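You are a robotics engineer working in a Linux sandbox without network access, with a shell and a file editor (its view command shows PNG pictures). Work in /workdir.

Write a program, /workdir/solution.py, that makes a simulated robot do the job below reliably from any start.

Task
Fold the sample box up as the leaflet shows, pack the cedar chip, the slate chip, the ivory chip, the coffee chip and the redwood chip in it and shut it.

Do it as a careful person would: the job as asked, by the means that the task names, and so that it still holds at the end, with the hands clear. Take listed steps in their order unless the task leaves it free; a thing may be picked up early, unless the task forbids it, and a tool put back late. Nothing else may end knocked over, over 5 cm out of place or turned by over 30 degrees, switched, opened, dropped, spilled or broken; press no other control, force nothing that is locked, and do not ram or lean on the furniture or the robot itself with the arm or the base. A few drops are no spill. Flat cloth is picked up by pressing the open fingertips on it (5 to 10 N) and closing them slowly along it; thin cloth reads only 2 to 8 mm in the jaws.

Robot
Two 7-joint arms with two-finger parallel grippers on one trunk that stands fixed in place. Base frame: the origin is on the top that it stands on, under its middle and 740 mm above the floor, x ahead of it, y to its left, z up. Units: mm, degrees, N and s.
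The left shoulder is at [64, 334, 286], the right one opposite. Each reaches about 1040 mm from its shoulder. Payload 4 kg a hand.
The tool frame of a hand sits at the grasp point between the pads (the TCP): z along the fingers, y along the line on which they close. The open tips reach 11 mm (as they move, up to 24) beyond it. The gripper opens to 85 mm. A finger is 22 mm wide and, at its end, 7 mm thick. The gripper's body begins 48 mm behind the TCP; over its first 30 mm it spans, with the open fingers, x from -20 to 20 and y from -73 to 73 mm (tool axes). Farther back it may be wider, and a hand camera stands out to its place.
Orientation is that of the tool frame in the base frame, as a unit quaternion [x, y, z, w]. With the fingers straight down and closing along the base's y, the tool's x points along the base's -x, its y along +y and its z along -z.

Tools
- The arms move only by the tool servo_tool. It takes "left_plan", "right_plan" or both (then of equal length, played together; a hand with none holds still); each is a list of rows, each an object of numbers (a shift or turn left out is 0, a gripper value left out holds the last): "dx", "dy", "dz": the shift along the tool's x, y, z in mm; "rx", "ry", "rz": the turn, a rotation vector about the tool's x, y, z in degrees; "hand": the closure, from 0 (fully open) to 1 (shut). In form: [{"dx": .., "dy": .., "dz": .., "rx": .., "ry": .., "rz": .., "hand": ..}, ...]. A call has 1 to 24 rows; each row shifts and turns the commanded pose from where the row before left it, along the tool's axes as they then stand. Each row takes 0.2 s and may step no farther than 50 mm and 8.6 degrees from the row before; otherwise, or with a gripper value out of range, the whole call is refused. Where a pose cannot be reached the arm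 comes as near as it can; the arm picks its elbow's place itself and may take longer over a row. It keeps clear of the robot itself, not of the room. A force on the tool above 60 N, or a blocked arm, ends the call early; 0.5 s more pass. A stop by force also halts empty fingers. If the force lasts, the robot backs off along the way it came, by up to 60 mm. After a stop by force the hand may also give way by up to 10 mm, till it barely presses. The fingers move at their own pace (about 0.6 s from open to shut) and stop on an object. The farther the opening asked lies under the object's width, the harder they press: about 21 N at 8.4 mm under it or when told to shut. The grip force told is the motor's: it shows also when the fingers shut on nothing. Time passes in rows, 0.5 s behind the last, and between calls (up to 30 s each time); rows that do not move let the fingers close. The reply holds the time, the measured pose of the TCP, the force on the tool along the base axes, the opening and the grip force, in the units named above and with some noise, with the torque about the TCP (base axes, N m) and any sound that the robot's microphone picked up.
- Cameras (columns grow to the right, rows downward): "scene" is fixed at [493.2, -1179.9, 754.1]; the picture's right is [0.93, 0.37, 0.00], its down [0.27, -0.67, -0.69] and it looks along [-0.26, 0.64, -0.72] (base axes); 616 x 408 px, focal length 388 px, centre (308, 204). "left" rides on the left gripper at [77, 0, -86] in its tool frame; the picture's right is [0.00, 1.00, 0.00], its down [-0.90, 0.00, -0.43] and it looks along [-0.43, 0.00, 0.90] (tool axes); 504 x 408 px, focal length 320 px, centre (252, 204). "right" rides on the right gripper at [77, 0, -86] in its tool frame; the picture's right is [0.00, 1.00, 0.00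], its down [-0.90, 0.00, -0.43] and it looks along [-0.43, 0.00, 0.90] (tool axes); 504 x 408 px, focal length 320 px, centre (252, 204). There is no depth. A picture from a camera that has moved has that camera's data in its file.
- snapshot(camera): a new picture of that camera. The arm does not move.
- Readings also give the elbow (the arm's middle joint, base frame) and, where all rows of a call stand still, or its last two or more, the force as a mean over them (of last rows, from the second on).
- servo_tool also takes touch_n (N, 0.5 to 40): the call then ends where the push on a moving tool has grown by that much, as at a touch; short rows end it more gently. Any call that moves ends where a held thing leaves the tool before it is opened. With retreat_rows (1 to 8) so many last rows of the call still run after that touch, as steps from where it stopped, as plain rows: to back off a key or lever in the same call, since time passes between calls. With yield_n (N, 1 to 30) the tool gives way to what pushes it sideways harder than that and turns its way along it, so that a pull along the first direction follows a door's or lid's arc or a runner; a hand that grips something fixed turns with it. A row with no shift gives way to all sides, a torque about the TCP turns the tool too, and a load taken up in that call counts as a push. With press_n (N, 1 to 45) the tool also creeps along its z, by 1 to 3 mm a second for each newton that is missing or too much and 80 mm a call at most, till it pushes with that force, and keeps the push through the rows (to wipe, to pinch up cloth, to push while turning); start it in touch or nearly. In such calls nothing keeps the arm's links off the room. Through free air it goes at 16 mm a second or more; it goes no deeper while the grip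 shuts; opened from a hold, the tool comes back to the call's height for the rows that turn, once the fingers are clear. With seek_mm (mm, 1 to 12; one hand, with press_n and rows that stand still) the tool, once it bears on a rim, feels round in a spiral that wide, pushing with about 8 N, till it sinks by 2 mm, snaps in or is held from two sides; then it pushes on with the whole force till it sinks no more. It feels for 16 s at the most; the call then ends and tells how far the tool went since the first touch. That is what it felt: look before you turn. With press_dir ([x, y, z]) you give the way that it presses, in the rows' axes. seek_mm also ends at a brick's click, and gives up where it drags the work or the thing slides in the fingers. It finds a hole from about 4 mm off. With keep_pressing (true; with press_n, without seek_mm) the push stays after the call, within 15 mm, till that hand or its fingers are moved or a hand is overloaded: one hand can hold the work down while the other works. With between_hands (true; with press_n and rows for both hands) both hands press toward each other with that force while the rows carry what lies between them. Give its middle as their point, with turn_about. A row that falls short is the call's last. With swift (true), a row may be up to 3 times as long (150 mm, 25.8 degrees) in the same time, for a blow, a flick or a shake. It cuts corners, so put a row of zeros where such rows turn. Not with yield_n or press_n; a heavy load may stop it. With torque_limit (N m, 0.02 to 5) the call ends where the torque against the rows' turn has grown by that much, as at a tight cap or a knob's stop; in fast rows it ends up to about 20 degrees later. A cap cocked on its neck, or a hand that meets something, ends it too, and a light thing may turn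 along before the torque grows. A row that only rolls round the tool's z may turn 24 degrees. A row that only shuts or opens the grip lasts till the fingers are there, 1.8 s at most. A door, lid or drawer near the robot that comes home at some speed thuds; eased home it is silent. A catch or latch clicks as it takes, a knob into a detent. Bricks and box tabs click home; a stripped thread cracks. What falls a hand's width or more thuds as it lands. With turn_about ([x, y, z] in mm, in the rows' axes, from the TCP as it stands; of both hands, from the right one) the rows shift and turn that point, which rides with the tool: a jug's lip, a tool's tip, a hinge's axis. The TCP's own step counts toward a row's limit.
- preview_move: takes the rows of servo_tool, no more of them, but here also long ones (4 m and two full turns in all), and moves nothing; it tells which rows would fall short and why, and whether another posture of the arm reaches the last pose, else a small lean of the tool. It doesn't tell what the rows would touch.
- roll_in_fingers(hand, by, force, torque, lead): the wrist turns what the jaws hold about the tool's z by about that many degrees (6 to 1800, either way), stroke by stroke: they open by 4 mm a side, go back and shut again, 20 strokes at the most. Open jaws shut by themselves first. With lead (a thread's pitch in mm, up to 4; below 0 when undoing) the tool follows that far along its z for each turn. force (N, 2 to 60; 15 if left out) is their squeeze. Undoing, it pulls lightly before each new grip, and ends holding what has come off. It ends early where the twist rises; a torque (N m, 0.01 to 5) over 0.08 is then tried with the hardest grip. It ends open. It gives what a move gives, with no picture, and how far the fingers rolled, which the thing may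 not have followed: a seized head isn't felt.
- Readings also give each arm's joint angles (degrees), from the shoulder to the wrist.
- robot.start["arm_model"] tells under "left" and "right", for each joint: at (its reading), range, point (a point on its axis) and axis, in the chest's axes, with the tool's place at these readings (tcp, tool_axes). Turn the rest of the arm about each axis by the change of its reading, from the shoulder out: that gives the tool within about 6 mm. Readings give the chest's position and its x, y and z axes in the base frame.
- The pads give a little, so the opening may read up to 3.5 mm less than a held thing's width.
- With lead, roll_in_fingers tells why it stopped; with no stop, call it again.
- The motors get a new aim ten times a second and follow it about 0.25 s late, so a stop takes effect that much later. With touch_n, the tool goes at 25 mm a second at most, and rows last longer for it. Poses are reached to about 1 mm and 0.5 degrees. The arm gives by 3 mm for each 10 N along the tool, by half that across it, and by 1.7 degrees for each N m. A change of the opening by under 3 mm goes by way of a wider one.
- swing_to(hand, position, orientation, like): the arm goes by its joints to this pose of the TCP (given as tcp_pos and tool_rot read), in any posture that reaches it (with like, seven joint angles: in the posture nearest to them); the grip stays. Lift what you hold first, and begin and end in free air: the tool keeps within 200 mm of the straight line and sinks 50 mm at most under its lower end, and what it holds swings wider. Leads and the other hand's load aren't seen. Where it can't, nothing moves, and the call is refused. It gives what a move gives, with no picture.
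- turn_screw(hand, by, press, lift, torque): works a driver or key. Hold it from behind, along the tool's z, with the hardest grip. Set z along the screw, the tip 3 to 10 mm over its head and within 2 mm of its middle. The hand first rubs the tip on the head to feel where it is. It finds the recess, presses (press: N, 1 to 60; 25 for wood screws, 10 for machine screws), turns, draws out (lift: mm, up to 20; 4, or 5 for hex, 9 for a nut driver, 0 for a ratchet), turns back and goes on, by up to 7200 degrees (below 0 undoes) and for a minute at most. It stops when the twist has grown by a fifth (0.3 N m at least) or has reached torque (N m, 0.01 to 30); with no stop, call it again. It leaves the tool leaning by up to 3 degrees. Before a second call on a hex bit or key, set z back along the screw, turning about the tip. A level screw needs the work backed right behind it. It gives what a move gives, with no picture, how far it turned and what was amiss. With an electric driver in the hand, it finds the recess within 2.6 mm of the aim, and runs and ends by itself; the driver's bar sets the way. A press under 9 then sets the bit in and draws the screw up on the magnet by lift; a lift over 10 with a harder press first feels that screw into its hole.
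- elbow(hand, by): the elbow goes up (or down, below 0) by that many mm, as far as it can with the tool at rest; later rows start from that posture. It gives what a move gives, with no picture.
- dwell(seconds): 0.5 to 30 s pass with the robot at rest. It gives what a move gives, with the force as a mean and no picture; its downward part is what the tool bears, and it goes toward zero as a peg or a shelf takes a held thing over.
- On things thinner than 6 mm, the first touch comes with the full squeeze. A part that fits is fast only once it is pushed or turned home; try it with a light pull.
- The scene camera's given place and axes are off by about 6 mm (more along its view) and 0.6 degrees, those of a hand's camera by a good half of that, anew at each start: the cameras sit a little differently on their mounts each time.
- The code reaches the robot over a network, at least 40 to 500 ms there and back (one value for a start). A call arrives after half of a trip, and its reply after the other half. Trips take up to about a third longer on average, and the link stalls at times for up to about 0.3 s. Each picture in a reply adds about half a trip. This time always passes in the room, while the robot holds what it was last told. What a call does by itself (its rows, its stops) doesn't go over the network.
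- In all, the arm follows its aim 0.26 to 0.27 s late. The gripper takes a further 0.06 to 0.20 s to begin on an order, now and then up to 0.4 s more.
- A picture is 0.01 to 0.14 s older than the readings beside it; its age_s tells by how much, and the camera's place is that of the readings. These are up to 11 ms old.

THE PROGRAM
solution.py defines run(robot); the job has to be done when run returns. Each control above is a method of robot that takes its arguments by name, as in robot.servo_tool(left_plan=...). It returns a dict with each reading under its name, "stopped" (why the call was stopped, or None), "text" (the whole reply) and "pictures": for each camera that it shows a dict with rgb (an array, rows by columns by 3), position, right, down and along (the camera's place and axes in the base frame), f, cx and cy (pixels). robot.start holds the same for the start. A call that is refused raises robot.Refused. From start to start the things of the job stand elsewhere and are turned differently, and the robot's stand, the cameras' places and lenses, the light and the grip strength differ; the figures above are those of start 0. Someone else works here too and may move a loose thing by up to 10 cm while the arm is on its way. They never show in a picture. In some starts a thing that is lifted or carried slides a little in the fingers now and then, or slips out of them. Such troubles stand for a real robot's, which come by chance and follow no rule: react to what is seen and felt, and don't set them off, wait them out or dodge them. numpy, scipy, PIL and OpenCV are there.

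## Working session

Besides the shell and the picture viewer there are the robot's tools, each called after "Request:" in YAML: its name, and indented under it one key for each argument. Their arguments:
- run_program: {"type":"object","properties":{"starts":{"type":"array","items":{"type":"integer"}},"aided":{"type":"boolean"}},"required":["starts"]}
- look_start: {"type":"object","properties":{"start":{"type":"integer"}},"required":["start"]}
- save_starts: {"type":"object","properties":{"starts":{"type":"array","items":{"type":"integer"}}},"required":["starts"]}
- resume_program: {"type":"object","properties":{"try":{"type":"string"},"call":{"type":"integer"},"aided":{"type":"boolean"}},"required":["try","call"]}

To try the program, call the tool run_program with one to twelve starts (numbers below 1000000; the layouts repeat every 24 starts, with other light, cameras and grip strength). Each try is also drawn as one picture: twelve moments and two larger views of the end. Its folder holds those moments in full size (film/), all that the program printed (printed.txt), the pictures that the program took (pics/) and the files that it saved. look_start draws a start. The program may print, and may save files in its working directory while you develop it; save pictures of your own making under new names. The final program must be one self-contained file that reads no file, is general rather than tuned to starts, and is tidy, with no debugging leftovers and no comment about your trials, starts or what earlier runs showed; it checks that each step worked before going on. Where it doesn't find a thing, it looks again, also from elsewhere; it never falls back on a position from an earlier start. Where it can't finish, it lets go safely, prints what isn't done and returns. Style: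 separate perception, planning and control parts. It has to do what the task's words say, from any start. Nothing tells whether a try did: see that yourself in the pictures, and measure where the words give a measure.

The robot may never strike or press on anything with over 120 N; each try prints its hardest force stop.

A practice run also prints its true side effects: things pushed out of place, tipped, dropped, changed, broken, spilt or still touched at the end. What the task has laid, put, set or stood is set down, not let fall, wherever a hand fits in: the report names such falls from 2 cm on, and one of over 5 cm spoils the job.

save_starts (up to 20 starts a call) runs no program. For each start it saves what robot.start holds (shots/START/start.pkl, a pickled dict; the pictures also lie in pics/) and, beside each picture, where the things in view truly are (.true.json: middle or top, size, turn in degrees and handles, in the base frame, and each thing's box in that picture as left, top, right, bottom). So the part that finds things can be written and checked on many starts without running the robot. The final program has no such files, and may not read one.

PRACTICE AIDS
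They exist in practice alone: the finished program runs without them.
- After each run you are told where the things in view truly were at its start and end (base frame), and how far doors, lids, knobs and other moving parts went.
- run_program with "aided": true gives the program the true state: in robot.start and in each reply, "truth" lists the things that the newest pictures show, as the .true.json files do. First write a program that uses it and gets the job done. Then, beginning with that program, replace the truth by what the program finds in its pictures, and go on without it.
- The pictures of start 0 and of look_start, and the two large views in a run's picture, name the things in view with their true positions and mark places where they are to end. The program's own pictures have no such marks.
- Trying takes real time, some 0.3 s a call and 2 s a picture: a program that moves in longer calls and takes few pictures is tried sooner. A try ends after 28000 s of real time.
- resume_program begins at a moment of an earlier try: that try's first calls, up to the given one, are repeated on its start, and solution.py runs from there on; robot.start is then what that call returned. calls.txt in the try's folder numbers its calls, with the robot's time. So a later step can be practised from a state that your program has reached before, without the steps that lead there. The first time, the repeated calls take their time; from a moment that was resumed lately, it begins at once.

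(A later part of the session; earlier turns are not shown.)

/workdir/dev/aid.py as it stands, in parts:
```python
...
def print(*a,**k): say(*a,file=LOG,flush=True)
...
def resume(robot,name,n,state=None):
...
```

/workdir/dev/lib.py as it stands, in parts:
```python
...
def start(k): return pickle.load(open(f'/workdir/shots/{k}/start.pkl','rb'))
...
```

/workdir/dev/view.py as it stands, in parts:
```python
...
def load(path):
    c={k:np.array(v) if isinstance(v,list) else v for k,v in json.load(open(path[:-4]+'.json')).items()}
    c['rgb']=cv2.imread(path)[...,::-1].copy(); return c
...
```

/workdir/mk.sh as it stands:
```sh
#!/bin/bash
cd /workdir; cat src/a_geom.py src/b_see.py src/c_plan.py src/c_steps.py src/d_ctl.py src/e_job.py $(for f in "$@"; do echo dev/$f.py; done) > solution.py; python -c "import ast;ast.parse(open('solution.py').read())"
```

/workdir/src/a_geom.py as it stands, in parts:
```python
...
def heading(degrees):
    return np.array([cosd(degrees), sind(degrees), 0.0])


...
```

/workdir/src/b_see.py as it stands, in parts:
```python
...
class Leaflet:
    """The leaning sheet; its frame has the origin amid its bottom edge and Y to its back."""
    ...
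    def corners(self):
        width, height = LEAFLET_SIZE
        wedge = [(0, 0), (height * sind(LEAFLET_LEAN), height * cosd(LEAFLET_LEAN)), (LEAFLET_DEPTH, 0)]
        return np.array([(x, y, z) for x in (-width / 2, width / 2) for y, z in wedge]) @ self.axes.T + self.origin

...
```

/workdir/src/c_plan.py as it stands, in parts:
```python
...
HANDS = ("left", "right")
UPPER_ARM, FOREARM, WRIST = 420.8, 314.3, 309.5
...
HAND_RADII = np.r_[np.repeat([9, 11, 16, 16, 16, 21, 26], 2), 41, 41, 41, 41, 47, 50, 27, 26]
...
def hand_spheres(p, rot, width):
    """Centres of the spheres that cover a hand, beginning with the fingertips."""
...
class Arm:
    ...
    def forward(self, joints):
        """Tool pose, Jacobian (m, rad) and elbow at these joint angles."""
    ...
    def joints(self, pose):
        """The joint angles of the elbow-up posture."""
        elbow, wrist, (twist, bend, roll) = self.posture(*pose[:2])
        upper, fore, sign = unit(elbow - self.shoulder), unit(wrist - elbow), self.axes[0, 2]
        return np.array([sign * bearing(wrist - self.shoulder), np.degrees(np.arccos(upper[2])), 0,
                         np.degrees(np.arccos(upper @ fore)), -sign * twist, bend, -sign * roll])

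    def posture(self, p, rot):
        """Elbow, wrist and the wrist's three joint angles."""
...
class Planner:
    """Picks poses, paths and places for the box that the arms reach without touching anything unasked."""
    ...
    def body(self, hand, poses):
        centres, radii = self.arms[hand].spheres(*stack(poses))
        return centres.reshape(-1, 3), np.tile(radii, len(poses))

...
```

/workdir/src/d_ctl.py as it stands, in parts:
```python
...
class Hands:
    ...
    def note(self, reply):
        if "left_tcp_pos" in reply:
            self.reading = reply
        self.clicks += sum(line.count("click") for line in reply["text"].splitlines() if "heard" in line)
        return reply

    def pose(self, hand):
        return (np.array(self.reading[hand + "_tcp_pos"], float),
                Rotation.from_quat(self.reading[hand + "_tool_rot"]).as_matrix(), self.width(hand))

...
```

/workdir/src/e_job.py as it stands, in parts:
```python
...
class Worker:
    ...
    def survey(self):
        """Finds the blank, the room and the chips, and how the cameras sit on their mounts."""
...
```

```bash
cd /workdir && for k in 2 6 14 19; do echo "== $k"; cut -c1-330 runs/078_start$k/log.txt | head -60; done; ls runs/078_start14 | head -30
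```

```text
== 2
== 6
== 14
== 19
calls.txt
film
film.png
loc0063.pkl
loc0067.pkl
loc0085.pkl
loc0089.pkl
loc0094.pkl
loc0099.pkl
loc0103.pkl
loc0120.pkl
loc0124.pkl
loc0128.pkl
loc0137.pkl
loc0141.pkl
loc0145.pkl
loc0152.pkl
loc0156.pkl
loc0174.pkl
loc0177.pkl
loc0181.pkl
loc0199.pkl
loc0203.pkl
loc0208.pkl
loc0216.pkl
loc0220.pkl
loc0234.pkl
loc0237.pkl
loc0242.pkl
loc0246.pklcut: runs/078_start2/log.txt: No such file or directory
cut: runs/078_start6/log.txt: No such file or directory
cut: runs/078_start14/log.txt: No such file or directory
cut: runs/078_start19/log.txt: No such file or directory
```

```bash
cd /workdir && for k in 6 14; do echo "== $k"; cut -c1-300 runs/078_start$k/printed.txt | head -50; done; sed -n 1,4p runs/078_start14/calls.txt | cut -c1-400;  sed -n 26,32p runs/078_start14/calls.txt | cut -c1-300
```

```text
== 6
  [1] TEXT right hand out of reach, approached as far as the arm can: row 1
  [24] TEXT right hand out of reach, approached as far as the arm can: row 1
  [29] TEXT right hand out of reach, approached as far as the arm can: row 1
  [35] TEXT right hand out of reach, approached as far as the arm can: row 17 (row 17: the arm would meet the other arm; short by 10.0 mm and 6.0 degrees)
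Looking from elsewhere: the move of the right hand ended early: out of reach
  [36] TEXT right hand out of reach, approached as far as the arm can: row 1
  [38] TEXT right hand out of reach, approached as far as the arm can: row 1
  [41] TEXT right hand out of reach, approached as far as the arm can: row 3 (row 3: the arm would meet the other arm; short by 18.0 mm and 4.0 degrees)
Looking from elsewhere: the move of the right hand ended early: out of reach
  [42] TEXT right hand out of reach, approached as far as the arm can: row 1
  [43] TEXT right hand out of reach, approached as far as the arm can: row 1 (row 1: the arm would meet the other arm; short by 26.0 mm and 3.0 degrees)
Looking from elsewhere: the move of the right hand ended early: out of reach
  [44] TEXT right hand out of reach, approached as far as the arm can: row 1
  [45] TEXT right hand out of reach, approached as far as the arm can: row 1 (row 1: the arm would meet the other arm; short by 27.0 mm and 2.0 degrees)
Looking from elsewhere: the move of the right hand ended early: out of reach
Looking from elsewhere: the right hand cannot get out of the way
Looking from elsewhere: the right hand cannot get out of the way
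Looking from elsewhere: the right hand cannot get out of the way
survey 12 [-0.7  0.1] 0.3 1.0 [445.2 415.6 280.4 826.4] [1, 1, 0, 1, 1]
[46] slide ('r', [330, 15]) [ 263.3 -528.9  179.3]
  [47] TEXT right hand out of reach, approached as far as the arm can: row 1
  [48] TEXT right hand out of reach, approached as far as the arm can: row 1 (row 1: the arm would meet the other arm; short by 29.0 mm and 5.0 degrees)
Trying the left side again: the move of the right hand ended early: out of reach
  [49] TEXT right hand out of reach, approached as far as the arm can: row 1
  [50] TEXT right hand out of reach, approached as far as the arm can: row 1 (row 1: the arm would meet the other arm; short by 26.0 mm and 5.0 degrees)
Looking from elsewhere: the move of the right hand ended early: out of reach
  [51] TEXT right hand out of reach, approached as far as the arm can: row 1
  [52] TEXT right hand out of reach, approached as far as the arm can: row 1 (row 1: the arm would meet the other arm; short by 29.0 mm and 5.0 degrees)
Looking from elsewhere: the move of the right hand ended early: out of reach
  [53] TEXT right hand out of reach, approached as far as the arm can: row 1
  [54] TEXT right hand out of reach, approached as far as the arm can: row 1 (row 1: the arm would meet the other arm; short by 24.0 mm and 6.0 degrees)
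Looking from elsewhere: the move of the right hand ended early: out of reach
  [55] TEXT right hand out of reach, approached as far as the arm can: row 1
  [56] TEXT right hand out of reach, approached as far as the arm can: row 1 (row 1: the arm would meet the other arm; short by 27.0 mm and 5.0 degrees)
Looking from elsewhere: the move of the right hand ended early: out of reach
  [57] TEXT right hand out of reach, approached as far as the arm can: row 1
  [58] TEXT right hand out of reach, approached as far as the arm can: row 1 (row 1: the arm would meet the other arm; short by 27.0 mm and 5.0 degrees)
Looking from elsewhere: the move of the right hand ended early: out of reach
  [59] TEXT right hand out of reach, approached as far as the arm can: row 1
  [60] TEXT right hand out of reach, approached as far as the arm can: row 1 (row 1: the arm would meet the other arm; short by 27.0 mm and 5.0 degrees)
Looking from elsewhere: the move of the right hand ended early: out of reach
[61] slide ('r', [330, 15]) [ 263.2 -529.   179.4]
  [62] TEXT right hand out of reach, approached as far as the arm can: row 1
  [63] TEXT right hand out of reach, approached as far as the arm can: row 1 (row 1: the arm would meet the other arm; short by 29.0 mm and 5.0 degrees)
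Trying the left side again: the move of the right hand ended early: out of reach
  [64] TEXT right hand out of reach, approached as far as the arm can: row 1
  [65] TEXT right hand out of reach, approached as far as the arm can: row 1 (row 1: the arm would meet the other arm; short by 27.0 mm and 5.0 degrees)
Looking from elsewhere: the move of the right hand ended early: out of reach
  [66] TEXT right hand out of reach, approached as far as the arm can: row 1
  [67] TEXT right hand out of reach, approached as far as the arm can: row 1 (row 1: the arm would meet the other arm; short by 28.0 mm and 5.0 degrees)
== 14
  [1] TEXT left hand out of reach, approached as far as the arm can: row 13 (row 13: the arm would meet the other arm; short by 22.0 mm and 4.0 degrees)
Looking from elsewhere: the move of the left hand ended early: out of reach
  [2] TEXT left hand out of reach, approached as far as the arm can: row 1 (row 1: the arm would meet the other arm; short by 24.0 mm and 3.0 degrees)
Looking from elsewhere: the move of the left hand ended early: out of reach
  [5] TEXT right hand out of reach, approached as far as the arm can: row 1
  [28] STOP stopped in row 6 (right hand): the arm was blocked (forearm on something outside); the commanded pose is now the measured one
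Looking from elsewhere: the move of the right hand ended early: stopped in row 6 (right hand): the arm was blocked (forearm on something outside); the commanded pose is now the measured one
  [29] TEXT right hand out of reach, approached as far as the arm can: row 1
  [30] STOP stopped in row 2 (right hand): the arm was blocked (forearm on something outside); the commanded pose is now the measured one
Looking from elsewhere: the move of the right hand ended early: stopped in row 2 (right hand): the arm was blocked (forearm on something outside); the commanded pose is now the measured one
  [40] TEXT right hand out of reach, approached as far as the arm can: row 1
survey 14 [-0.2  0.9] 0.4 45.0 [401.7 306.9 279.8 972.8] [1, 1, 0, 1, 1]
  [59] TEXT left hand out of reach, approached as far as the arm can: row 1
[63] raise_side left side ('l', [-20, -10, 1]) ('r', [0, -20, 200, 33, 1])
    -> F 19 26 | ls84
[85] slide ('r', [0, 0, 1]) [ 543.  -281.1  -85.9]
    -> F 1 1 | ls84
[99] raise_side right side ('r', [0, 0, -1]) ('l', [0, 0, 0, 33, 1])
    -> F 27 20 | rs88 rfe-17 rbe-17 ls84
[124] turn_ear left front ear ('l', [90, 0, 0]) ('r', [70, 40, 260, 0, 1])
    -> F 1 20 | rs88 rfe-17 rbe-17 ls79 lfe82
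[141] turn_ear right front ear ('r', [0, 10, 180]) ('l', [-70, 0, 60, 12, 1])
    -> F 20 1 | rs81 rfe84 rbe-17 ls79 lfe82
[156] tilt front wall ('l', [-1, 0, 1])
  [159] TEXT left hand out of reach, approached as far as the arm can: row 1
  [161] TEXT left hand out of reach, approached as far as the arm can: row 1
  [163] TEXT left hand out of reach, approached as far as the arm can: row 1
  [169] TEXT left hand out of reach, approached as far as the arm can: row 1
  [171] TEXT left hand out of reach, approached as far as the arm can: row 1
    -> F 4 1 | fw17 rs81 rfe84 rbe-16 ls84 lfe81
Trying the front wall again: it stands at 17 degrees
[181] tilt front wall ('l', [-1, -10, 1])
  [184] TEXT left hand out of reach, approached as far as the arm can: row 1
  [186] TEXT left hand out of reach, approached as far as the arm can: row 1
  [189] TEXT left hand out of reach, approached as far as the arm can: row 1
  [191] TEXT left hand out of reach, approached as far as the arm can: row 1
  [196] TEXT left hand out of reach, approached as far as the arm can: row 1
    -> F 4 2 | fw32 rs81 rfe83 rbe-16 ls84 lfe82
[203] square left side ('r', [0, 0, 1])
    -> F 1 1 | fw32 rs81 rfe83 rbe-16 ls84 lfe82
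[208] square right side ('r', [0, 0, 1])
    -> F 1 2 | fw31 rs88 rfe85 rbe-16 ls84 lfe82
  [213] TEXT left hand out of reach, approached as far as the arm can: row 1
[216] roll inner wall ('l', [-25, 10, -1, 12]) ('r', [-25, 68, 220, 24, 1])
    -> F 8 25 | fw50 wt54 iw36 rs88 rfe86 rbe-16 ls84 lfe82
Trying the inner wall again: it stands at 36 degrees
[242] roll inner wall ('r', [0, 0, -1, 0]) ('l', [0, 68, 0, 50, 1])
    -> F 25 3 | fw22 wt53 iw35 rs88 rfe84 rbe-16 ls84 lfe82
Trying the inner wall again: it stands at 35 degrees
[270] roll inner wall ('r', [-25, 0, 1, 0]) ('l', [-25, 35, 340, 42, 1])
1 7.8 s servo_tool
2 8.9 s servo_tool
3 10.7 s servo_tool
4 11.0 s snapshot
26 72.3 s snapshot
27 78.4 s servo_tool
28 80.2 s servo_tool
29 81.4 s elbow
30 82.6 s servo_tool
31 88.3 s servo_tool
32 93.8 s servo_tool
```

```bash
cd /workdir && cat > dev/t1.py <<'E'
def run(robot):
    r=robot.start
    for h in HANDS: say(h,r[h+'_joint angles'],r[h+'_tcp_pos'],r[h+'_tool_rot'],r[h+'_elbow'],r[h+'_width'])
    say(r['text'][:300])
    p=robot.preview_move(right_plan=[dict(dz=-20)]); say({k:v for k,v in p.items() if k!='pictures'})
E
./mk.sh aid t1
```

```text
(no output)
```

Request:
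resume_program:
  try: "078_start6"
  call: 35
  aided: true

```text
start 6: the program ran to its end; ended at 113 s after 1 calls; force stops 0; side effects: none; picture: runs/082_start6/film.png
truly, at the start (base frame, mm): sample box middle [204.0, -469.0, 2.0], turned 179.0 degrees; cedar chip middle [364.0, -170.0, 10.0], turned 81.0 degrees; slate chip middle [360.0, -3.0, 10.0], turned -80.0 degrees; ivory chip middle [244.0, -188.0, 10.0], turned 138.0 degrees; coffee chip middle [167.0, -73.0, 10.0], turned 65.0 degrees; redwood chip middle [103.0, -168.0, 10.0], turned 35.0 degrees; sample box left side middle [340.0, -471.0, 2.0], turned to 0.0 degrees (shut 90.0, open 0.0); sample box left front ear middle [341.0, -358.0, 2.0], turned to -0.0 degrees (shut 90.0, open 0.0); sample box left back ear middle [338.0, -581.0, 2.0], turned to 0.0 degrees (shut 90.0, open 0.0); green t-shirt middle [242.0, 154.0, 41.0], its own corners (two of the hem, then the upper outer ends) [[378.0, 110.0, 2.0], [242.0, 135.0, 1.0], [328.0, 231.0, 3.0], [312.0, 75.0, 1.0]], the middle of its top edge [102.0, 163.0, 9.0], 13% lying open; sample box front wall middle [206.0, -358.0, 2.0], turned to -0.0 degrees (shut 90.0, open 0.0); sample box left lid wing middle [327.0, -690.0, 2.0], turned to 0.0 degrees (shut 90.0, open 0.0); sample box back wall middle [203.0, -580.0, 2.0], turned to -0.0 degrees (shut 90.0, open 0.0); sample box wall top middle [206.0, -331.0, 2.0], turned to -0.0 degrees (shut 90.0, open 0.0); sample box inner wall middle [206.0, -304.0, 2.0], turned to -0.0 degrees (shut 90.0, open 0.0); sample box lid middle [201.0, -685.0, 2.0], turned to 0.0 degrees (shut 90.0, open 0.0)
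truly, at the end (base frame, mm): sample box middle [204.0, -469.0, 2.0], turned 179.0 degrees; cedar chip middle [364.0, -170.0, 10.0], turned 81.0 degrees; slate chip middle [360.0, -3.0, 10.0], turned -80.0 degrees; ivory chip middle [244.0, -188.0, 10.0], turned 138.0 degrees; coffee chip middle [167.0, -73.0, 10.0], turned 65.0 degrees; redwood chip middle [103.0, -168.0, 10.0], turned 35.0 degrees; green t-shirt middle [242.0, 154.0, 41.0], its own corners (two of the hem, then the upper outer ends) [[378.0, 110.0, 2.0], [242.0, 135.0, 1.0], [328.0, 231.0, 3.0], [312.0, 75.0, 1.0]], the middle of its top edge [102.0, 163.0, 9.0], 13% lying open
truly, parts that move: sample box left side turns from 90 (shut) to 0 (open) degrees: 0 at the start, 0 to 0 on the way, 0 at the end; sample box left front ear turns from 90 (shut) to 0 (open) degrees: -0 at the start, -0 to -0 on the way, -0 at the end; sample box left back ear turns from 90 (shut) to 0 (open) degrees: 0 at the start, 0 to 0 on the way, 0 at the end; sample box front wall turns from 90 (shut) to 0 (open) degrees: -0 at the start, -0 to -0 on the way, -0 at the end; sample box left lid wing turns from 90 (shut) to 0 (open) degrees: 0 at the start, 0 to 0 on the way, 0 at the end; sample box back wall turns from 90 (shut) to 0 (open) degrees: -0 at the start, -0 to -0 on the way, -0 at the end; sample box wall top turns from 90 (shut) to 0 (open) degrees: -0 at the start, -0 to -0 on the way, -0 at the end; sample box inner wall turns from 90 (shut) to 0 (open) degrees: -0 at the start, -0 to -0 on the way, -0 at the end
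left [49.6, 31.1, 37.9, 63.2, -18.3, 91.2, 13.9] [508.9, 72.8, 339.8] [0.965, -0.261, 0.001, -0.001] [206.9, 167.0, 643.2] 85.4
right [118.3, 20.2, 55.5, 79.9, -22.9, 94.8, 132.9] [81.4, 75.4, 362.3] [-0.148, 0.986, -0.015, -0.078] [-3.0, -193.8, 677.6] 85.2
time_s: 112.5
left_tcp_pos: [508.9, 72.8, 339.8]
left_tool_rot: [0.965, -0.261, 0.001, -0.001]
left_force: [0.5, 0.3, -0.6]
left_moment: [0.0, 0.0, 0.02]
left_width: 85.4
left_gripper_force: 0.1
left_joint angles: [49.6, 31.1, 37.9, 63.2, -18.3, 91.2, 13.9]
left_elbow: [206.9, 167.0, 643.2]
right_tc
{'stopped': None, 'text': 'every row is in reach', 'every row is in reach': '', 'truth': [{'name': 'sample box', 'centre': [204.0, -469.0, 2.0], 'size': [223.0, 173.0, 3.0], 'yaw': 179.0, 'tilt': 0, 'foot_top_z': [0.0, 3.0]}, {'name': 'cedar chip', 'centre': [364.0, -170.0, 10.0], 'size': [45.0, 70.0, 19.0], 'yaw': 81.0, 'tilt': 0, 'foot_top_z': [0.0, 19.0]}, {'name': 'slate chip', 'centre': [360.0, -3.0, 10.0], 'size': [45.0, 70.0, 19.0], 'yaw': -80.0, 'tilt': 0, 'foot_top_z': [0.0, 19.0]}, {'name': 'ivory chip', 'centre': [244.0, -188.0, 10.0], 'size': [45.0, 70.0, 19.0], 'yaw': 138.0, 'tilt': 0, 'foot_top_z': [0.0, 19.0]}, {'name': 'coffee chip', 'centre': [167.0, -73.0, 10.0], 'size': [45.0, 70.0, 19.0], 'yaw': 65.0, 'tilt': 0, 'foot_top_z': [0.0, 19.0]}, {'name': 'redwood chip', 'centre': [103.0, -168.0, 10.0], 'size': [45.0, 70.0, 19.0], 'yaw': 35.0, 'tilt': 0, 'foot_top_z': [0.0, 19.0]}, {'name': 'green t-shirt', 'centre': [242.0, 154.0, 41.0], 'corners': [[382.0, 112.0, 13.0], [256.0, 267.0, 29.0], [101.0, 156.0, 2.0], [237.0, 34.0, 7.0]], 'top_z': 141.0, 'own_corners': [[378.0, 110.0, 2.0], [242.0, 135.0, 1.0], [328.0, 231.0, 3.0], [312.0, 75.0, 1.0]], 'lies_open': 0.13, 'neck': [102.0, 163.0, 9.0]}]}
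```

Request:
resume_program:
  try: "078_start14"
  call: 28
  aided: true

```text
start 14: the program ran to its end; ended at 81 s after 1 calls; force stops 0; side effects: none; picture: runs/083_start14/film.png
truly, at the start (base frame, mm): sample box middle [506.0, -317.0, 2.0], turned -127.0 degrees; cedar chip middle [345.0, -90.0, 10.0], turned -42.0 degrees; sample box inside top [507.0, -318.0, 3.0], turned -127.0 degrees; slate chip middle [134.0, -145.0, 10.0], turned 45.0 degrees; ivory chip middle [385.0, 70.0, 10.0], turned 132.0 degrees; coffee chip middle [491.0, -56.0, 10.0], turned 165.0 degrees; redwood chip middle [259.0, -35.0, 10.0], turned 159.0 degrees; sample box left front ear middle [496.0, -141.0, 2.0], turned to 0.0 degrees (shut 90.0, open 0.0); sample box right back ear middle [514.0, -491.0, 2.0], turned to 0.0 degrees (shut 90.0, open 0.0); sample box right side middle [425.0, -425.0, 2.0], turned to -0.0 degrees (shut 90.0, open 0.0); sample box back wall middle [595.0, -383.0, 2.0], turned to -0.0 degrees (shut 90.0, open 0.0); leaflet middle [281.0, -500.0, 133.0], turned 149.0 degrees; sample box left side middle [587.0, -208.0, 2.0], turned to -0.0 degrees (shut 90.0, open 0.0); sample box right lid wing middle [607.0, -548.0, 2.0], turned to 0.0 degrees (shut 90.0, open 0.0); sample box lid middle [679.0, -446.0, 2.0], turned to 0.0 degrees (shut 90.0, open 0.0); sample box right front ear middle [335.0, -358.0, 2.0], turned to 0.0 degrees (shut 90.0, open 0.0)
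truly, at the end (base frame, mm): sample box middle [506.0, -317.0, 2.0], turned -127.0 degrees; cedar chip middle [345.0, -90.0, 10.0], turned -42.0 degrees; sample box inside top [507.0, -318.0, 3.0], turned -127.0 degrees; slate chip middle [134.0, -145.0, 10.0], turned 45.0 degrees; ivory chip middle [385.0, 70.0, 10.0], turned 132.0 degrees; coffee chip middle [491.0, -56.0, 10.0], turned 165.0 degrees; redwood chip middle [259.0, -35.0, 10.0], turned 159.0 degrees; sample box left front ear middle [496.0, -141.0, 2.0], turned to 0.0 degrees (shut 90.0, open 0.0); green t-shirt middle [133.0, 138.0, 41.0], its own corners (two of the hem, then the upper outer ends) [[260.0, 204.0, 2.0], [146.0, 125.0, 1.0], [139.0, 254.0, 3.0], [238.0, 132.0, 1.0]], the middle of its top edge [28.0, 46.0, 9.0], 13% lying open; sample box left side middle [587.0, -208.0, 2.0], turned to -0.0 degrees (shut 90.0, open 0.0)
truly, parts that move: sample box left front ear turns from 90 (shut) to 0 (open) degrees: 0 at the start, 0 to 0 on the way, 0 at the end; sample box right back ear turns from 90 (shut) to 0 (open) degrees: 0 at the start, 0 to 0 on the way, 0 at the end; sample box right side turns from 90 (shut) to 0 (open) degrees: -0 at the start, -0 to -0 on the way, -0 at the end; sample box back wall turns from 90 (shut) to 0 (open) degrees: -0 at the start, -0 to -0 on the way, -0 at the end; sample box left side turns from 90 (shut) to 0 (open) degrees: -0 at the start, -0 to -0 on the way, -0 at the end; sample box right lid wing turns from 90 (shut) to 0 (open) degrees: 0 at the start, 0 to 0 on the way, 0 at the end; sample box lid turns from 90 (shut) to 0 (open) degrees: 0 at the start, 0 to 0 on the way, 0 at the end; sample box right front ear turns from 90 (shut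) to 0 (open) degrees: 0 at the start, 0 to 0 on the way, 0 at the end
left [41.8, 29.6, 21.8, 61.8, -10.5, 90.3, 7.2] [508.4, 66.8, 342.1] [0.966, -0.258, 0.001, 0.0] [218.8, 193.9, 650.9] 85.3
right [57.3, -4.6, -53.9, 101.3, 14.7, 93.1, -108.2] [43.2, -100.4, 370.3] [0.982, 0.027, 0.184, 0.041] [46.2, -366.3, 705.1] 85.2
time_s: 80.2
left_tcp_pos: [508.4, 66.8, 342.1]
left_tool_rot: [0.966, -0.258, 0.001, 0.0]
left_force: [-0.5, -0.9, 0.3]
left_moment: [-0.02, 0.02, -0.02]
left_width: 85.3
left_gripper_force: 0.2
left_joint angles: [41.8, 29.6, 21.8, 61.8, -10.5, 90.3, 7.2]
left_elbow: [218.8, 193.9, 650.9]
right_tc
{'stopped': None, 'text': 'every row is in reach', 'every row is in reach': '', 'truth': [{'name': 'sample box', 'centre': [506.0, -317.0, 2.0], 'size': [223.0, 173.0, 3.0], 'yaw': -127.0, 'tilt': 0, 'foot_top_z': [0.0, 3.0]}, {'name': 'cedar chip', 'centre': [345.0, -90.0, 10.0], 'size': [45.0, 70.0, 19.0], 'yaw': -42.0, 'tilt': 0, 'foot_top_z': [0.0, 19.0]}, {'name': 'sample box inside', 'top': [507.0, -318.0, 3.0], 'size': [196.0, 136.0], 'yaw': -127.0}, {'name': 'slate chip', 'centre': [134.0, -145.0, 10.0], 'size': [45.0, 70.0, 19.0], 'yaw': 45.0, 'tilt': 0, 'foot_top_z': [0.0, 19.0]}, {'name': 'ivory chip', 'centre': [385.0, 70.0, 10.0], 'size': [45.0, 70.0, 19.0], 'yaw': 132.0, 'tilt': 0, 'foot_top_z': [0.0, 19.0]}, {'name': 'coffee chip', 'centre': [491.0, -56.0, 10.0], 'size': [45.0, 70.0, 19.0], 'yaw': 165.0, 'tilt': 0, 'foot_top_z': [0.0, 19.0]}, {'name': 'redwood chip', 'centre': [259.0, -35.0, 10.0], 'size': [45.0, 70.0, 19.0], 'yaw': 159.0, 'tilt': 0, 'foot_top_z': [0.0, 19.0]}, {'name': 'sample box left front ear', 'centre': [496.0, -141.0, 2.0], 'handles': [[472.0, -135.0, 2.0]], 'moves': 'turns', 'axis': [0.6, 0.8, 0.0], 'pivot': [520.0, -158.0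, 2.0], 'now': 0.0, 'shut_open': [90.0, 0.0]}, {'name': 'green t-shirt', 'centre': [133.0, 138.0, 41.0], 'corners': [[261.0, 208.0, 13.0], [63.0, 228.0, 29.0], [32.0, 40.0, 2.0], [214.0, 50.0, 7.0]], 'top_z': 141.0, 'own_corners': [[260.0, 204.0, 2.0], [146.0, 125.0, 1.0], [139.0, 254.0, 3.0], [238.0, 132.0, 1.0]], 'lies_open': 0.13, 'neck': [28.0, 46.0, 9.0]}, {'name': 'sample box left side', 'centre': [587.0, -208.0, 2.0], 'moves': 'turns', 'axis': [0.8, -0.6, 0.0], 'pivot': [572.0, -227.0, 2.0], 'now': -0.0, 'shut_open': [90.0, 0.0]}]}
```

Request:
resume_program:
  try: "078_start14"
  call: 1
  aided: true

```text
start 14: the program ran to its end; ended at 8 s after 1 calls; force stops 0; side effects: none; picture: runs/084_start14/film.png
truly, at the start (base frame, mm): sample box middle [506.0, -317.0, 2.0], turned -127.0 degrees; cedar chip middle [345.0, -90.0, 10.0], turned -42.0 degrees; sample box inside top [507.0, -318.0, 3.0], turned -127.0 degrees; slate chip middle [134.0, -145.0, 10.0], turned 45.0 degrees; ivory chip middle [385.0, 70.0, 10.0], turned 132.0 degrees; coffee chip middle [491.0, -56.0, 10.0], turned 165.0 degrees; redwood chip middle [259.0, -35.0, 10.0], turned 159.0 degrees; sample box left front ear middle [496.0, -141.0, 2.0], turned to 0.0 degrees (shut 90.0, open 0.0); sample box right back ear middle [514.0, -491.0, 2.0], turned to 0.0 degrees (shut 90.0, open 0.0); sample box right side middle [425.0, -425.0, 2.0], turned to -0.0 degrees (shut 90.0, open 0.0); sample box back wall middle [595.0, -383.0, 2.0], turned to -0.0 degrees (shut 90.0, open 0.0); leaflet middle [281.0, -500.0, 133.0], turned 149.0 degrees; sample box left side middle [587.0, -208.0, 2.0], turned to -0.0 degrees (shut 90.0, open 0.0); sample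 box right lid wing middle [607.0, -548.0, 2.0], turned to 0.0 degrees (shut 90.0, open 0.0); sample box lid middle [679.0, -446.0, 2.0], turned to 0.0 degrees (shut 90.0, open 0.0); sample box right front ear middle [335.0, -358.0, 2.0], turned to 0.0 degrees (shut 90.0, open 0.0)
truly, at the end (base frame, mm): sample box middle [506.0, -317.0, 2.0], turned -127.0 degrees; cedar chip middle [345.0, -90.0, 10.0], turned -42.0 degrees; sample box inside top [507.0, -318.0, 3.0], turned -127.0 degrees; slate chip middle [134.0, -145.0, 10.0], turned 45.0 degrees; ivory chip middle [385.0, 70.0, 10.0], turned 132.0 degrees; coffee chip middle [491.0, -56.0, 10.0], turned 165.0 degrees; redwood chip middle [259.0, -35.0, 10.0], turned 159.0 degrees; sample box front wall middle [417.0, -250.0, 2.0], turned to 0.0 degrees (shut 90.0, open 0.0); sample box wall top middle [395.0, -234.0, 2.0], turned to 0.0 degrees (shut 90.0, open 0.0); sample box inner wall middle [373.0, -218.0, 2.0], turned to 0.0 degrees (shut 90.0, open 0.0); sample box right back ear middle [514.0, -491.0, 2.0], turned to 0.0 degrees (shut 90.0, open 0.0); sample box left front ear middle [496.0, -141.0, 2.0], turned to 0.0 degrees (shut 90.0, open 0.0); sample box right side middle [425.0, -425.0, 2.0], turned to -0.0 degrees (shut 90.0, open 0.0); sample box back wall middle [595.0, -383.0, 2.0], turned to -0.0 degrees (shut 90.0, open 0.0); leaflet middle [281.0, -500.0, 133.0], turned 149.0 degrees; sample box right front ear middle [335.0, -358.0, 2.0], turned to 0.0 degrees (shut 90.0, open 0.0)
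truly, parts that move: sample box left front ear turns from 90 (shut) to 0 (open) degrees: 0 at the start, 0 to 0 on the way, 0 at the end; sample box right back ear turns from 90 (shut) to 0 (open) degrees: 0 at the start, 0 to 0 on the way, 0 at the end; sample box right side turns from 90 (shut) to 0 (open) degrees: -0 at the start, -0 to -0 on the way, -0 at the end; sample box back wall turns from 90 (shut) to 0 (open) degrees: -0 at the start, -0 to -0 on the way, -0 at the end; sample box left side turns from 90 (shut) to 0 (open) degrees: -0 at the start, -0 to -0 on the way, -0 at the end; sample box right lid wing turns from 90 (shut) to 0 (open) degrees: 0 at the start, 0 to 0 on the way, 0 at the end; sample box lid turns from 90 (shut) to 0 (open) degrees: 0 at the start, 0 to 0 on the way, 0 at the end; sample box right front ear turns from 90 (shut) to 0 (open) degrees: 0 at the start, 0 to 0 on the way, 0 at the end
cedar chip', 'centre': [345.0, -90.0, 10.0], 'size': [45.0, 70.0, 19.0], 'yaw': -42.0, 'tilt': 0, 'foot_top_z': [0.0, 19.0]}, {'name': 'sample box inside', 'top': [507.0, -318.0, 3.0], 'size': [196.0, 136.0], 'yaw': -127.0}, {'name': 'slate chip', 'centre': [134.0, -145.0, 10.0], 'size': [45.0, 70.0, 19.0], 'yaw': 45.0, 'tilt': 0, 'foot_top_z': [0.0, 19.0]}, {'name': 'ivory chip', 'centre': [385.0, 70.0, 10.0], 'size': [45.0, 70.0, 19.0], 'yaw': 132.0, 'tilt': 0, 'foot_top_z': [0.0, 19.0]}, {'name': 'coffee chip', 'centre': [491.0, -56.0, 10.0], 'size': [45.0, 70.0, 19.0], 'yaw': 165.0, 'tilt': 0, 'foot_top_z': [0.0, 19.0]}, {'name': 'redwood chip', 'centre': [259.0, -35.0, 10.0], 'size': [45.0, 70.0, 19.0], 'yaw': 159.0, 'tilt': 0, 'foot_top_z': [0.0, 19.0]}, {'name': 'sample box front wall', 'centre': [417.0, -250.0, 2.0], 'moves': 'turns',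 'axis': [0.6, 0.8, 0.0], 'pivot': [436.0, -265.0, 2.0], 'now': 0.0, 'shut_open': [90.0, 0.0]}, {'name': 'sample box wall top', 'centre': [395.0, -234.0, 2.0], 'moves': 'turns', 'axis': [0.6, 0.8, 0.0], 'pivot': [398.0, -236.0, 2.0], 'now': 0.0, 'shut_open': [90.0, 0.0]}, {'name': 'sample box inner wall', 'centre': [373.0, -218.0, 2.0], 'handles': [[361.0, -209.0, 2.0]], 'moves': 'turns', 'axis': [0.6, 0.8, 0.0], 'pivot': [392.0, -232.0, 2.0], 'now': 0.0, 'shut_open': [90.0, 0.0]}, {'name': 'sample box right back ear', 'centre': [514.0, -491.0, 2.0], 'handles': [[532.0, -500.0, 2.0]], 'moves': 'turns', 'axis': [-0.6, -0.8, 0.0], 'pivot': [491.0, -476.0, 2.0], 'now': 0.0, 'shut_open': [90.0, 0.0]}, {'name': 'sample box left front ear', 'centre': [496.0, -141.0, 2.0], 'handles': [[472.0, -135.0, 2.0]], 'moves': 'turns', 'axis': [0.6, 0.8, 0.0], 'pivot': [520.0, -158.0, 2.0], 'now': 0.0, 'shut_open': [90.0, 0.0]}, {'name': 'sample box right side', 'centre': [425.0, -425.0, 2.0], 'moves': 'turns', 'axis': [-0.8, 0.6, 0.0], 'pivot': [439.0, -406.0, 2.0], 'now': -0.0, 'shut_open': [90.0, 0.0]}, {'name': 'sample box back wall', 'centre': [595.0, -383.0, 2.0], 'moves': 'turns', 'axis': [-0.6, -0.8, 0.0], 'pivot': [575.0, -368.0, 2.0], 'now': -0.0, 'shut_open': [90.0, 0.0]}, {'name': 'leaflet', 'centre': [281.0, -500.0, 133.0], 'size': [420.0, 193.0, 265.0], 'yaw': 149.0, 'tilt': 0, 'foot_top_z': [0.0, 265.0]}, {'name': 'sample box right front ear', 'centre': [335.0, -358.0, 2.0], 'handles': [[319.0, -341.0, 2.0]], 'moves': 'turns', 'axis': [0.6, 0.8, 0.0], 'pivot': [358.0, -376.0, 2.0], 'now': 0.0, 'shut_open': [90.0, 0.0]}]}
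```

```bash
cd /workdir && head -c 700 runs/084_start14/printed.txt; echo; cat > /tmp/a.py <<'E'
exec(open('/workdir/dev/lib.py').read())
def real(arm,j,w=85):
    p,rot,_,e=arm.forward(np.array(j,float)); wrist=p-WRIST*rot[:,2]
    links=[wrist+(e-wrist)*t for t in (.2,.4,.6,.8,1)]+[e+(arm.shoulder-e)*t for t in (.2,.4,.6)]
    return np.concatenate([hand_spheres(p,rot,w),links]),np.r_[HAND_RADII,52,55,58,62,68,66,62,58],(p,rot,w),e
def pair(a,b):
    d=np.linalg.norm(a[0][:,None]-b[0],axis=-1)-a[1][:,None]-b[1]; i=np.unravel_index(d.argmin(),d.shape); return round(d.min()),tuple(map(int,i))
P=Planner(start(6))
L=real(P.arms['left'],[49.6, 31.1, 37.9, 63.2, -18.3, 91.2, 13.9]); R=real(P.arms['right'],[118.3, 20.2, 55.5, 79.9, -22.9, 94.8, 132.9])
print('real',pair(L,R),'ideal',pair(P.body('left',[L[2]]),P.body('right',[R[2]])),L[3],P.arms['left'].posture(*L[2][:2])[0],R[3],P.arms['right'].posture(*R[2][:2])[0])
P=Planner(start(14)); R=real(P.arms['right'],[57.3, -4.6, -53.9, 101.3, 14.7, 93.1, -108.2]); print(R[3],P.arms['right'].posture(*R[2][:2])[0],R[0][-8:]@heading(225))
S=pickle.load(open('runs/078_start14/survey.pkl','rb')); l=Leaflet(S['leaflet'][0][:2],S['leaflet'][1]); print(l.corners()@heading(225))
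E
python /tmp/a.py
```

```text
left [57.7, 45.6, -0.5, 38.8, 1.1, 83.8, 82.1] [421.7, -241.8, 308.4] [-0.339, 0.935, -0.099, 0.028] [223.8, 78.9, 579.9] 85.3
right [25.4, 28.7, 62.8, 78.7, -25.3, 87.4, -144.5] [510.9, -426.1, 326.2] [-0.001, 1.0, 0.0, 0.001] [249.5, -248.8, 650.1] 85.2
time_s: 7.8
left_tcp_pos: [421.7, -241.8, 308.4]
left_tool_rot: [-0.339, 0.935, -0.099, 0.028]
left_force: [-0.5, -0.9, 0.2]
left_moment: [-0.02, 0.02, -0.02]
left_width: 85.3
left_gripper_force: 0.2
left_joint angles: [57.7, 45.6, -0.5, 38.8, 1.1, 83.8, 82.1]
left_elbow: [223.8, 78.9, 579.9]
left h
{'stopped': None, 'text': 'every row is in reach', 'every row is in reach': '', 'truth': [{'name': 'sample box', 'centre': [506.0, -317.0, 2.0]
real (-5, (26, 19)) ideal (57, (26, 19)) [208.1 166.3 644.2] [235.8 228.7 654.6] [  -4.  -193.9  679. ] [  78.  -218.1  691.2]
[  45.4 -367.4  704.9] [  72.2 -354.8  705.8] [129.7 154.2 178.7 203.2 227.7 220.4 213.2 205.9]
[ 29.6 179.8 219.7 102.6 252.7 292.6]
```

View /workdir/runs/083_start14/film.png

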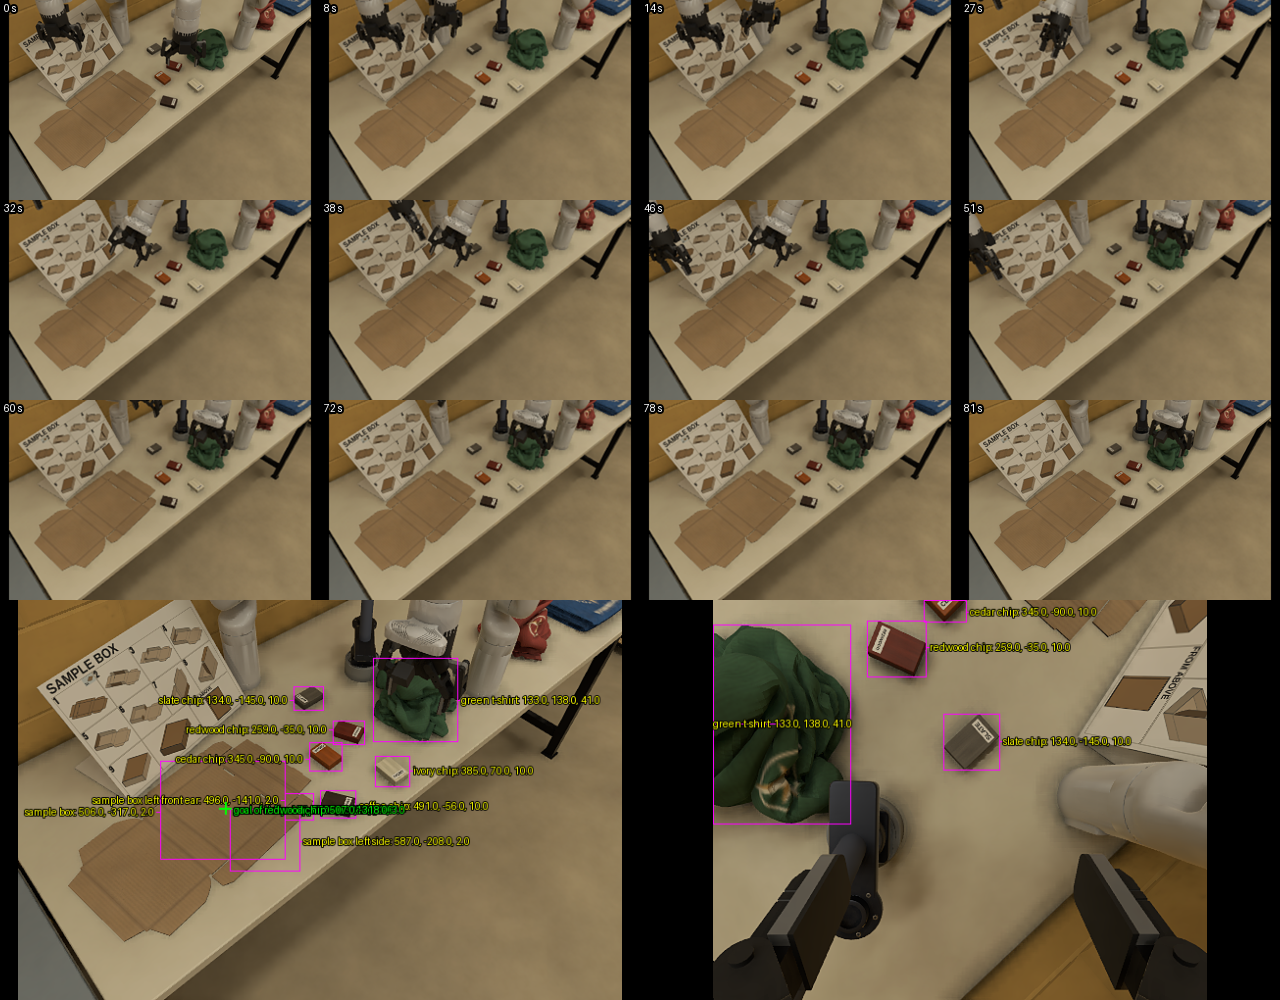

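```bash
cd /workdir && cat > dev/t1.py <<'E'
def run(robot):
    J=resume(robot,'078_start6',35,46); H=J.hands
    def rep(t,h):
        a=J.planner.arms[h]; print(t,h,H.reading['time_s'],H.reading[h+'_joint angles'],a.joints(H.pose(h)),H.pose(h)[0],np.array(H.reading[h+'_elbow'])-a.posture(*H.pose(h)[:2])[0],H.reading['text'].splitlines()[-1][:100] if 'truth' not in H.reading['text'].splitlines()[-1] else '')
    def swing(h):
        p,rot,_=H.pose(h)
        try: H.note(robot.swing_to(hand=h,position=p.tolist(),orientation=Rotation.from_matrix(rot).as_quat().tolist(),like=J.planner.arms[h].joints((p,rot)).tolist()))
        except robot.Refused as e: print('refused',e)
        rep('swung',h)
    for h in HANDS: rep('start',h); swing(h)
    h='left'
    for by in (-10,-30,-3):
        H.note(robot.elbow(hand=h,by=by)); rep(f'down{by}',h)
        a=J.planner.arms[h]; d=a.posture(*H.pose(h)[:2])[0][2]-H.reading[h+'_elbow'][2]
        H.note(robot.elbow(hand=h,by=float(d))); rep(f'up{d:.1f}',h)
        H.note(robot.elbow(hand=h,by=300)); rep(f'up300',h)
        swing(h)
E
sed -i "s/^def run(robot):\n    J=Dev//" dev/aid.py; ./mk.sh aid t1; ls runs/078_start6/state*
```

```text
runs/078_start6/state46.pkl
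runs/078_start6/state61.pkl
runs/078_start6/state76.pkl
runs/078_start6/state91.pkl
```

Request:
resume_program:
  try: "078_start6"
  call: 35
  aided: true

```text
start 6: the program ran to its end; ended at 137 s after 14 calls; force stops 0; side effects: none; picture: runs/085_start6/film.png
truly, at the start (base frame, mm): sample box middle [204.0, -469.0, 2.0], turned 179.0 degrees; cedar chip middle [364.0, -170.0, 10.0], turned 81.0 degrees; slate chip middle [360.0, -3.0, 10.0], turned -80.0 degrees; ivory chip middle [244.0, -188.0, 10.0], turned 138.0 degrees; coffee chip middle [167.0, -73.0, 10.0], turned 65.0 degrees; redwood chip middle [103.0, -168.0, 10.0], turned 35.0 degrees; sample box left side middle [340.0, -471.0, 2.0], turned to 0.0 degrees (shut 90.0, open 0.0); sample box left front ear middle [341.0, -358.0, 2.0], turned to -0.0 degrees (shut 90.0, open 0.0); sample box left back ear middle [338.0, -581.0, 2.0], turned to 0.0 degrees (shut 90.0, open 0.0); green t-shirt middle [242.0, 154.0, 41.0], its own corners (two of the hem, then the upper outer ends) [[378.0, 110.0, 2.0], [242.0, 135.0, 1.0], [328.0, 231.0, 3.0], [312.0, 75.0, 1.0]], the middle of its top edge [102.0, 163.0, 9.0], 13% lying open; sample box front wall middle [206.0, -358.0, 2.0], turned to -0.0 degrees (shut 90.0, open 0.0); sample box left lid wing middle [327.0, -690.0, 2.0], turned to 0.0 degrees (shut 90.0, open 0.0); sample box back wall middle [203.0, -580.0, 2.0], turned to -0.0 degrees (shut 90.0, open 0.0); sample box wall top middle [206.0, -331.0, 2.0], turned to -0.0 degrees (shut 90.0, open 0.0); sample box inner wall middle [206.0, -304.0, 2.0], turned to -0.0 degrees (shut 90.0, open 0.0); sample box lid middle [201.0, -685.0, 2.0], turned to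 0.0 degrees (shut 90.0, open 0.0)
truly, at the end (base frame, mm): sample box middle [204.0, -469.0, 2.0], turned 179.0 degrees; cedar chip middle [364.0, -170.0, 10.0], turned 81.0 degrees; slate chip middle [360.0, -3.0, 10.0], turned -80.0 degrees; ivory chip middle [244.0, -188.0, 10.0], turned 138.0 degrees; coffee chip middle [167.0, -73.0, 10.0], turned 65.0 degrees; redwood chip middle [103.0, -168.0, 10.0], turned 35.0 degrees; green t-shirt middle [242.0, 154.0, 41.0], its own corners (two of the hem, then the upper outer ends) [[378.0, 110.0, 2.0], [242.0, 135.0, 1.0], [328.0, 231.0, 3.0], [312.0, 75.0, 1.0]], the middle of its top edge [102.0, 163.0, 9.0], 13% lying open
truly, parts that move: sample box left side turns from 90 (shut) to 0 (open) degrees: 0 at the start, 0 to 0 on the way, 0 at the end; sample box left front ear turns from 90 (shut) to 0 (open) degrees: -0 at the start, -0 to -0 on the way, -0 at the end; sample box left back ear turns from 90 (shut) to 0 (open) degrees: 0 at the start, 0 to 0 on the way, 0 at the end; sample box front wall turns from 90 (shut) to 0 (open) degrees: -0 at the start, -0 to -0 on the way, -0 at the end; sample box left lid wing turns from 90 (shut) to 0 (open) degrees: 0 at the start, 0 to 0 on the way, 0 at the end; sample box back wall turns from 90 (shut) to 0 (open) degrees: -0 at the start, -0 to -0 on the way, -0 at the end; sample box wall top turns from 90 (shut) to 0 (open) degrees: -0 at the start, -0 to -0 on the way, -0 at the end; sample box inner wall turns from 90 (shut) to 0 (open) degrees: -0 at the start, -0 to -0 on the way, -0 at the end
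```

```bash
cd /workdir && cut -c1-260 runs/085_start6/log.txt
```

```text
  [1] TEXT h, approached as far as the arm can: row 17 (row 17: the arm would meet the other arm; short by 10.0 mm and 6.0 degrees) [49.6, 31.1, 37.9, 63.2, -18.3, 91.2, 13.9] [118.3, 20.2, 55.5, 79.9, -22.9, 94.8, 132.9]
start left 112.5 [49.6, 31.1, 37.9, 63.2, -18.3, 91.2, 13.9] [29.9 28.8  0.  62.2  0.1 88.9  0.4] [508.9  72.8 339.8] [-28.8 -62.  -11.5] head pan, tilt: [-32.6, 59.6]
swung left 115.3 [29.8, 28.9, -0.1, 62.0, 0.3, 89.3, 0.6] [30.  29.   0.  61.9  0.3 89.3  0.4] [508.7  73.2 339.7] [ 2.   5.2 -4.6] head pan, tilt: [-32.6, 59.6]
start right 115.3 [118.3, 20.1, 55.5, 79.9, -22.9, 94.9, 132.9] [ 80.8  15.5   0.   78.6  -8.   90.1 116.5] [ 81.6  75.1 362.8] [-81.   24.9 -13.7] head pan, tilt: [-32.6, 59.6]
swung right 118.8 [80.1, 15.5, -1.0, 78.6, -7.5, 90.0, 116.2] [ 81.   15.5   0.   78.7  -7.7  90.  116.2] [ 82.   75.3 362.6] [ 6.1 -0.1  0.4] head pan, tilt: [-32.6, 59.6]
down-10 left 120.7 [17.7, 30.8, -23.3, 61.4, 12.0, 90.0, -7.7] [30.  28.9  0.  62.1  0.3 89.1  0.4] [508.9  73.3 339.6] [30.4 42.4 -5.3] head pan, tilt: [-32.6, 59.6]
up5.3 left 121.8 [19.1, 30.5, -20.6, 61.5, 10.6, 89.8, -6.7] [30.  28.9  0.  62.   0.3 89.2  0.4] [508.7  73.1 339.8] [26.4 39.5 -4.3] head pan, tilt: [-32.6, 59.6]
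up300 left 122.9 [19.1, 30.5, -20.7, 61.5, 10.6, 89.8, -6.7] [30.  28.9  0.  62.1  0.3 89.1  0.4] [508.7  73.2 339.6] [26.4 39.4 -4.3] head pan, tilt: [-32.6, 59.6]
swung left 124.8 [29.5, 29.0, -0.7, 62.0, 0.6, 89.2, 0.4] [30.  28.9  0.  62.1  0.3 89.1  0.4] [508.8  73.1 339.6] [ 5.   5.3 -1.6] head pan, tilt: [-32.6, 59.6]
down-30 left 127.5 [6.1, 36.6, -50.8, 60.8, 27.9, 93.8, -18.4] [30.  28.9  0.  62.1  0.3 89.1  0.4] [508.9  73.4 339.3] [ 69.8  84.1 -29.1] head pan, tilt: [-32.6, 59.6]
up29.1 left 129.5 [19.0, 30.5, -20.7, 61.5, 10.6, 89.9, -6.7] [30.  28.9  0.  62.1  0.3 89.1  0.4] [508.8  73.2 339.5] [26.3 37.2 -4.3] head pan, tilt: [-32.6, 59.6]
up300 left 130.6 [19.0, 30.5, -20.8, 61.5, 10.7, 89.9, -6.7] [29.9 29.   0.  62.   0.3 89.3  0.4] [508.8  73.3 339.4] [27.9 39.7 -4.1] head pan, tilt: [-32.6, 59.6]
swung left 132.4 [28.9, 29.1, -1.6, 61.8, 1.1, 89.5, 0.1] [29.9 29.1  0.  61.8  0.3 89.5  0.5] [508.8  73.5 339.6] [ 2.   6.2 -1.4] head pan, tilt: [-32.6, 59.6]
down-3 left 133.5 [28.9, 29.1, -1.7, 61.8, 1.1, 89.5, 0.0] [29.9 29.1  0.  61.8  0.3 89.4  0.5] [508.8  73.5 339.5] [ 3.9  7.7 -1.4] head pan, tilt: [-32.6, 59.6]
up1.4 left 134.6 [28.9, 29.1, -1.7, 61.8, 1.1, 89.5, 0.0] [29.9 29.1  0.  61.8  0.3 89.4  0.5] [508.8  73.5 339.5] [ 3.9  7.7 -1.4] head pan, tilt: [-32.6, 59.6]
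up300 left 135.6 [28.9, 29.1, -1.7, 61.8, 1.1, 89.5, 0.0] [29.9 29.1  0.  61.8  0.3 89.4  0.5] [508.8  73.5 339.5] [ 3.9  7.7 -1.4] head pan, tilt: [-32.6, 59.6]
swung left 136.6 [28.9, 29.1, -1.7, 61.8, 1.1, 89.5, 0.0] [29.9 29.1  0.  61.8  0.3 89.4  0.5] [508.8  73.5 339.5] [ 3.9  7.7 -1.4] head pan, tilt: [-32.6, 59.6]
```

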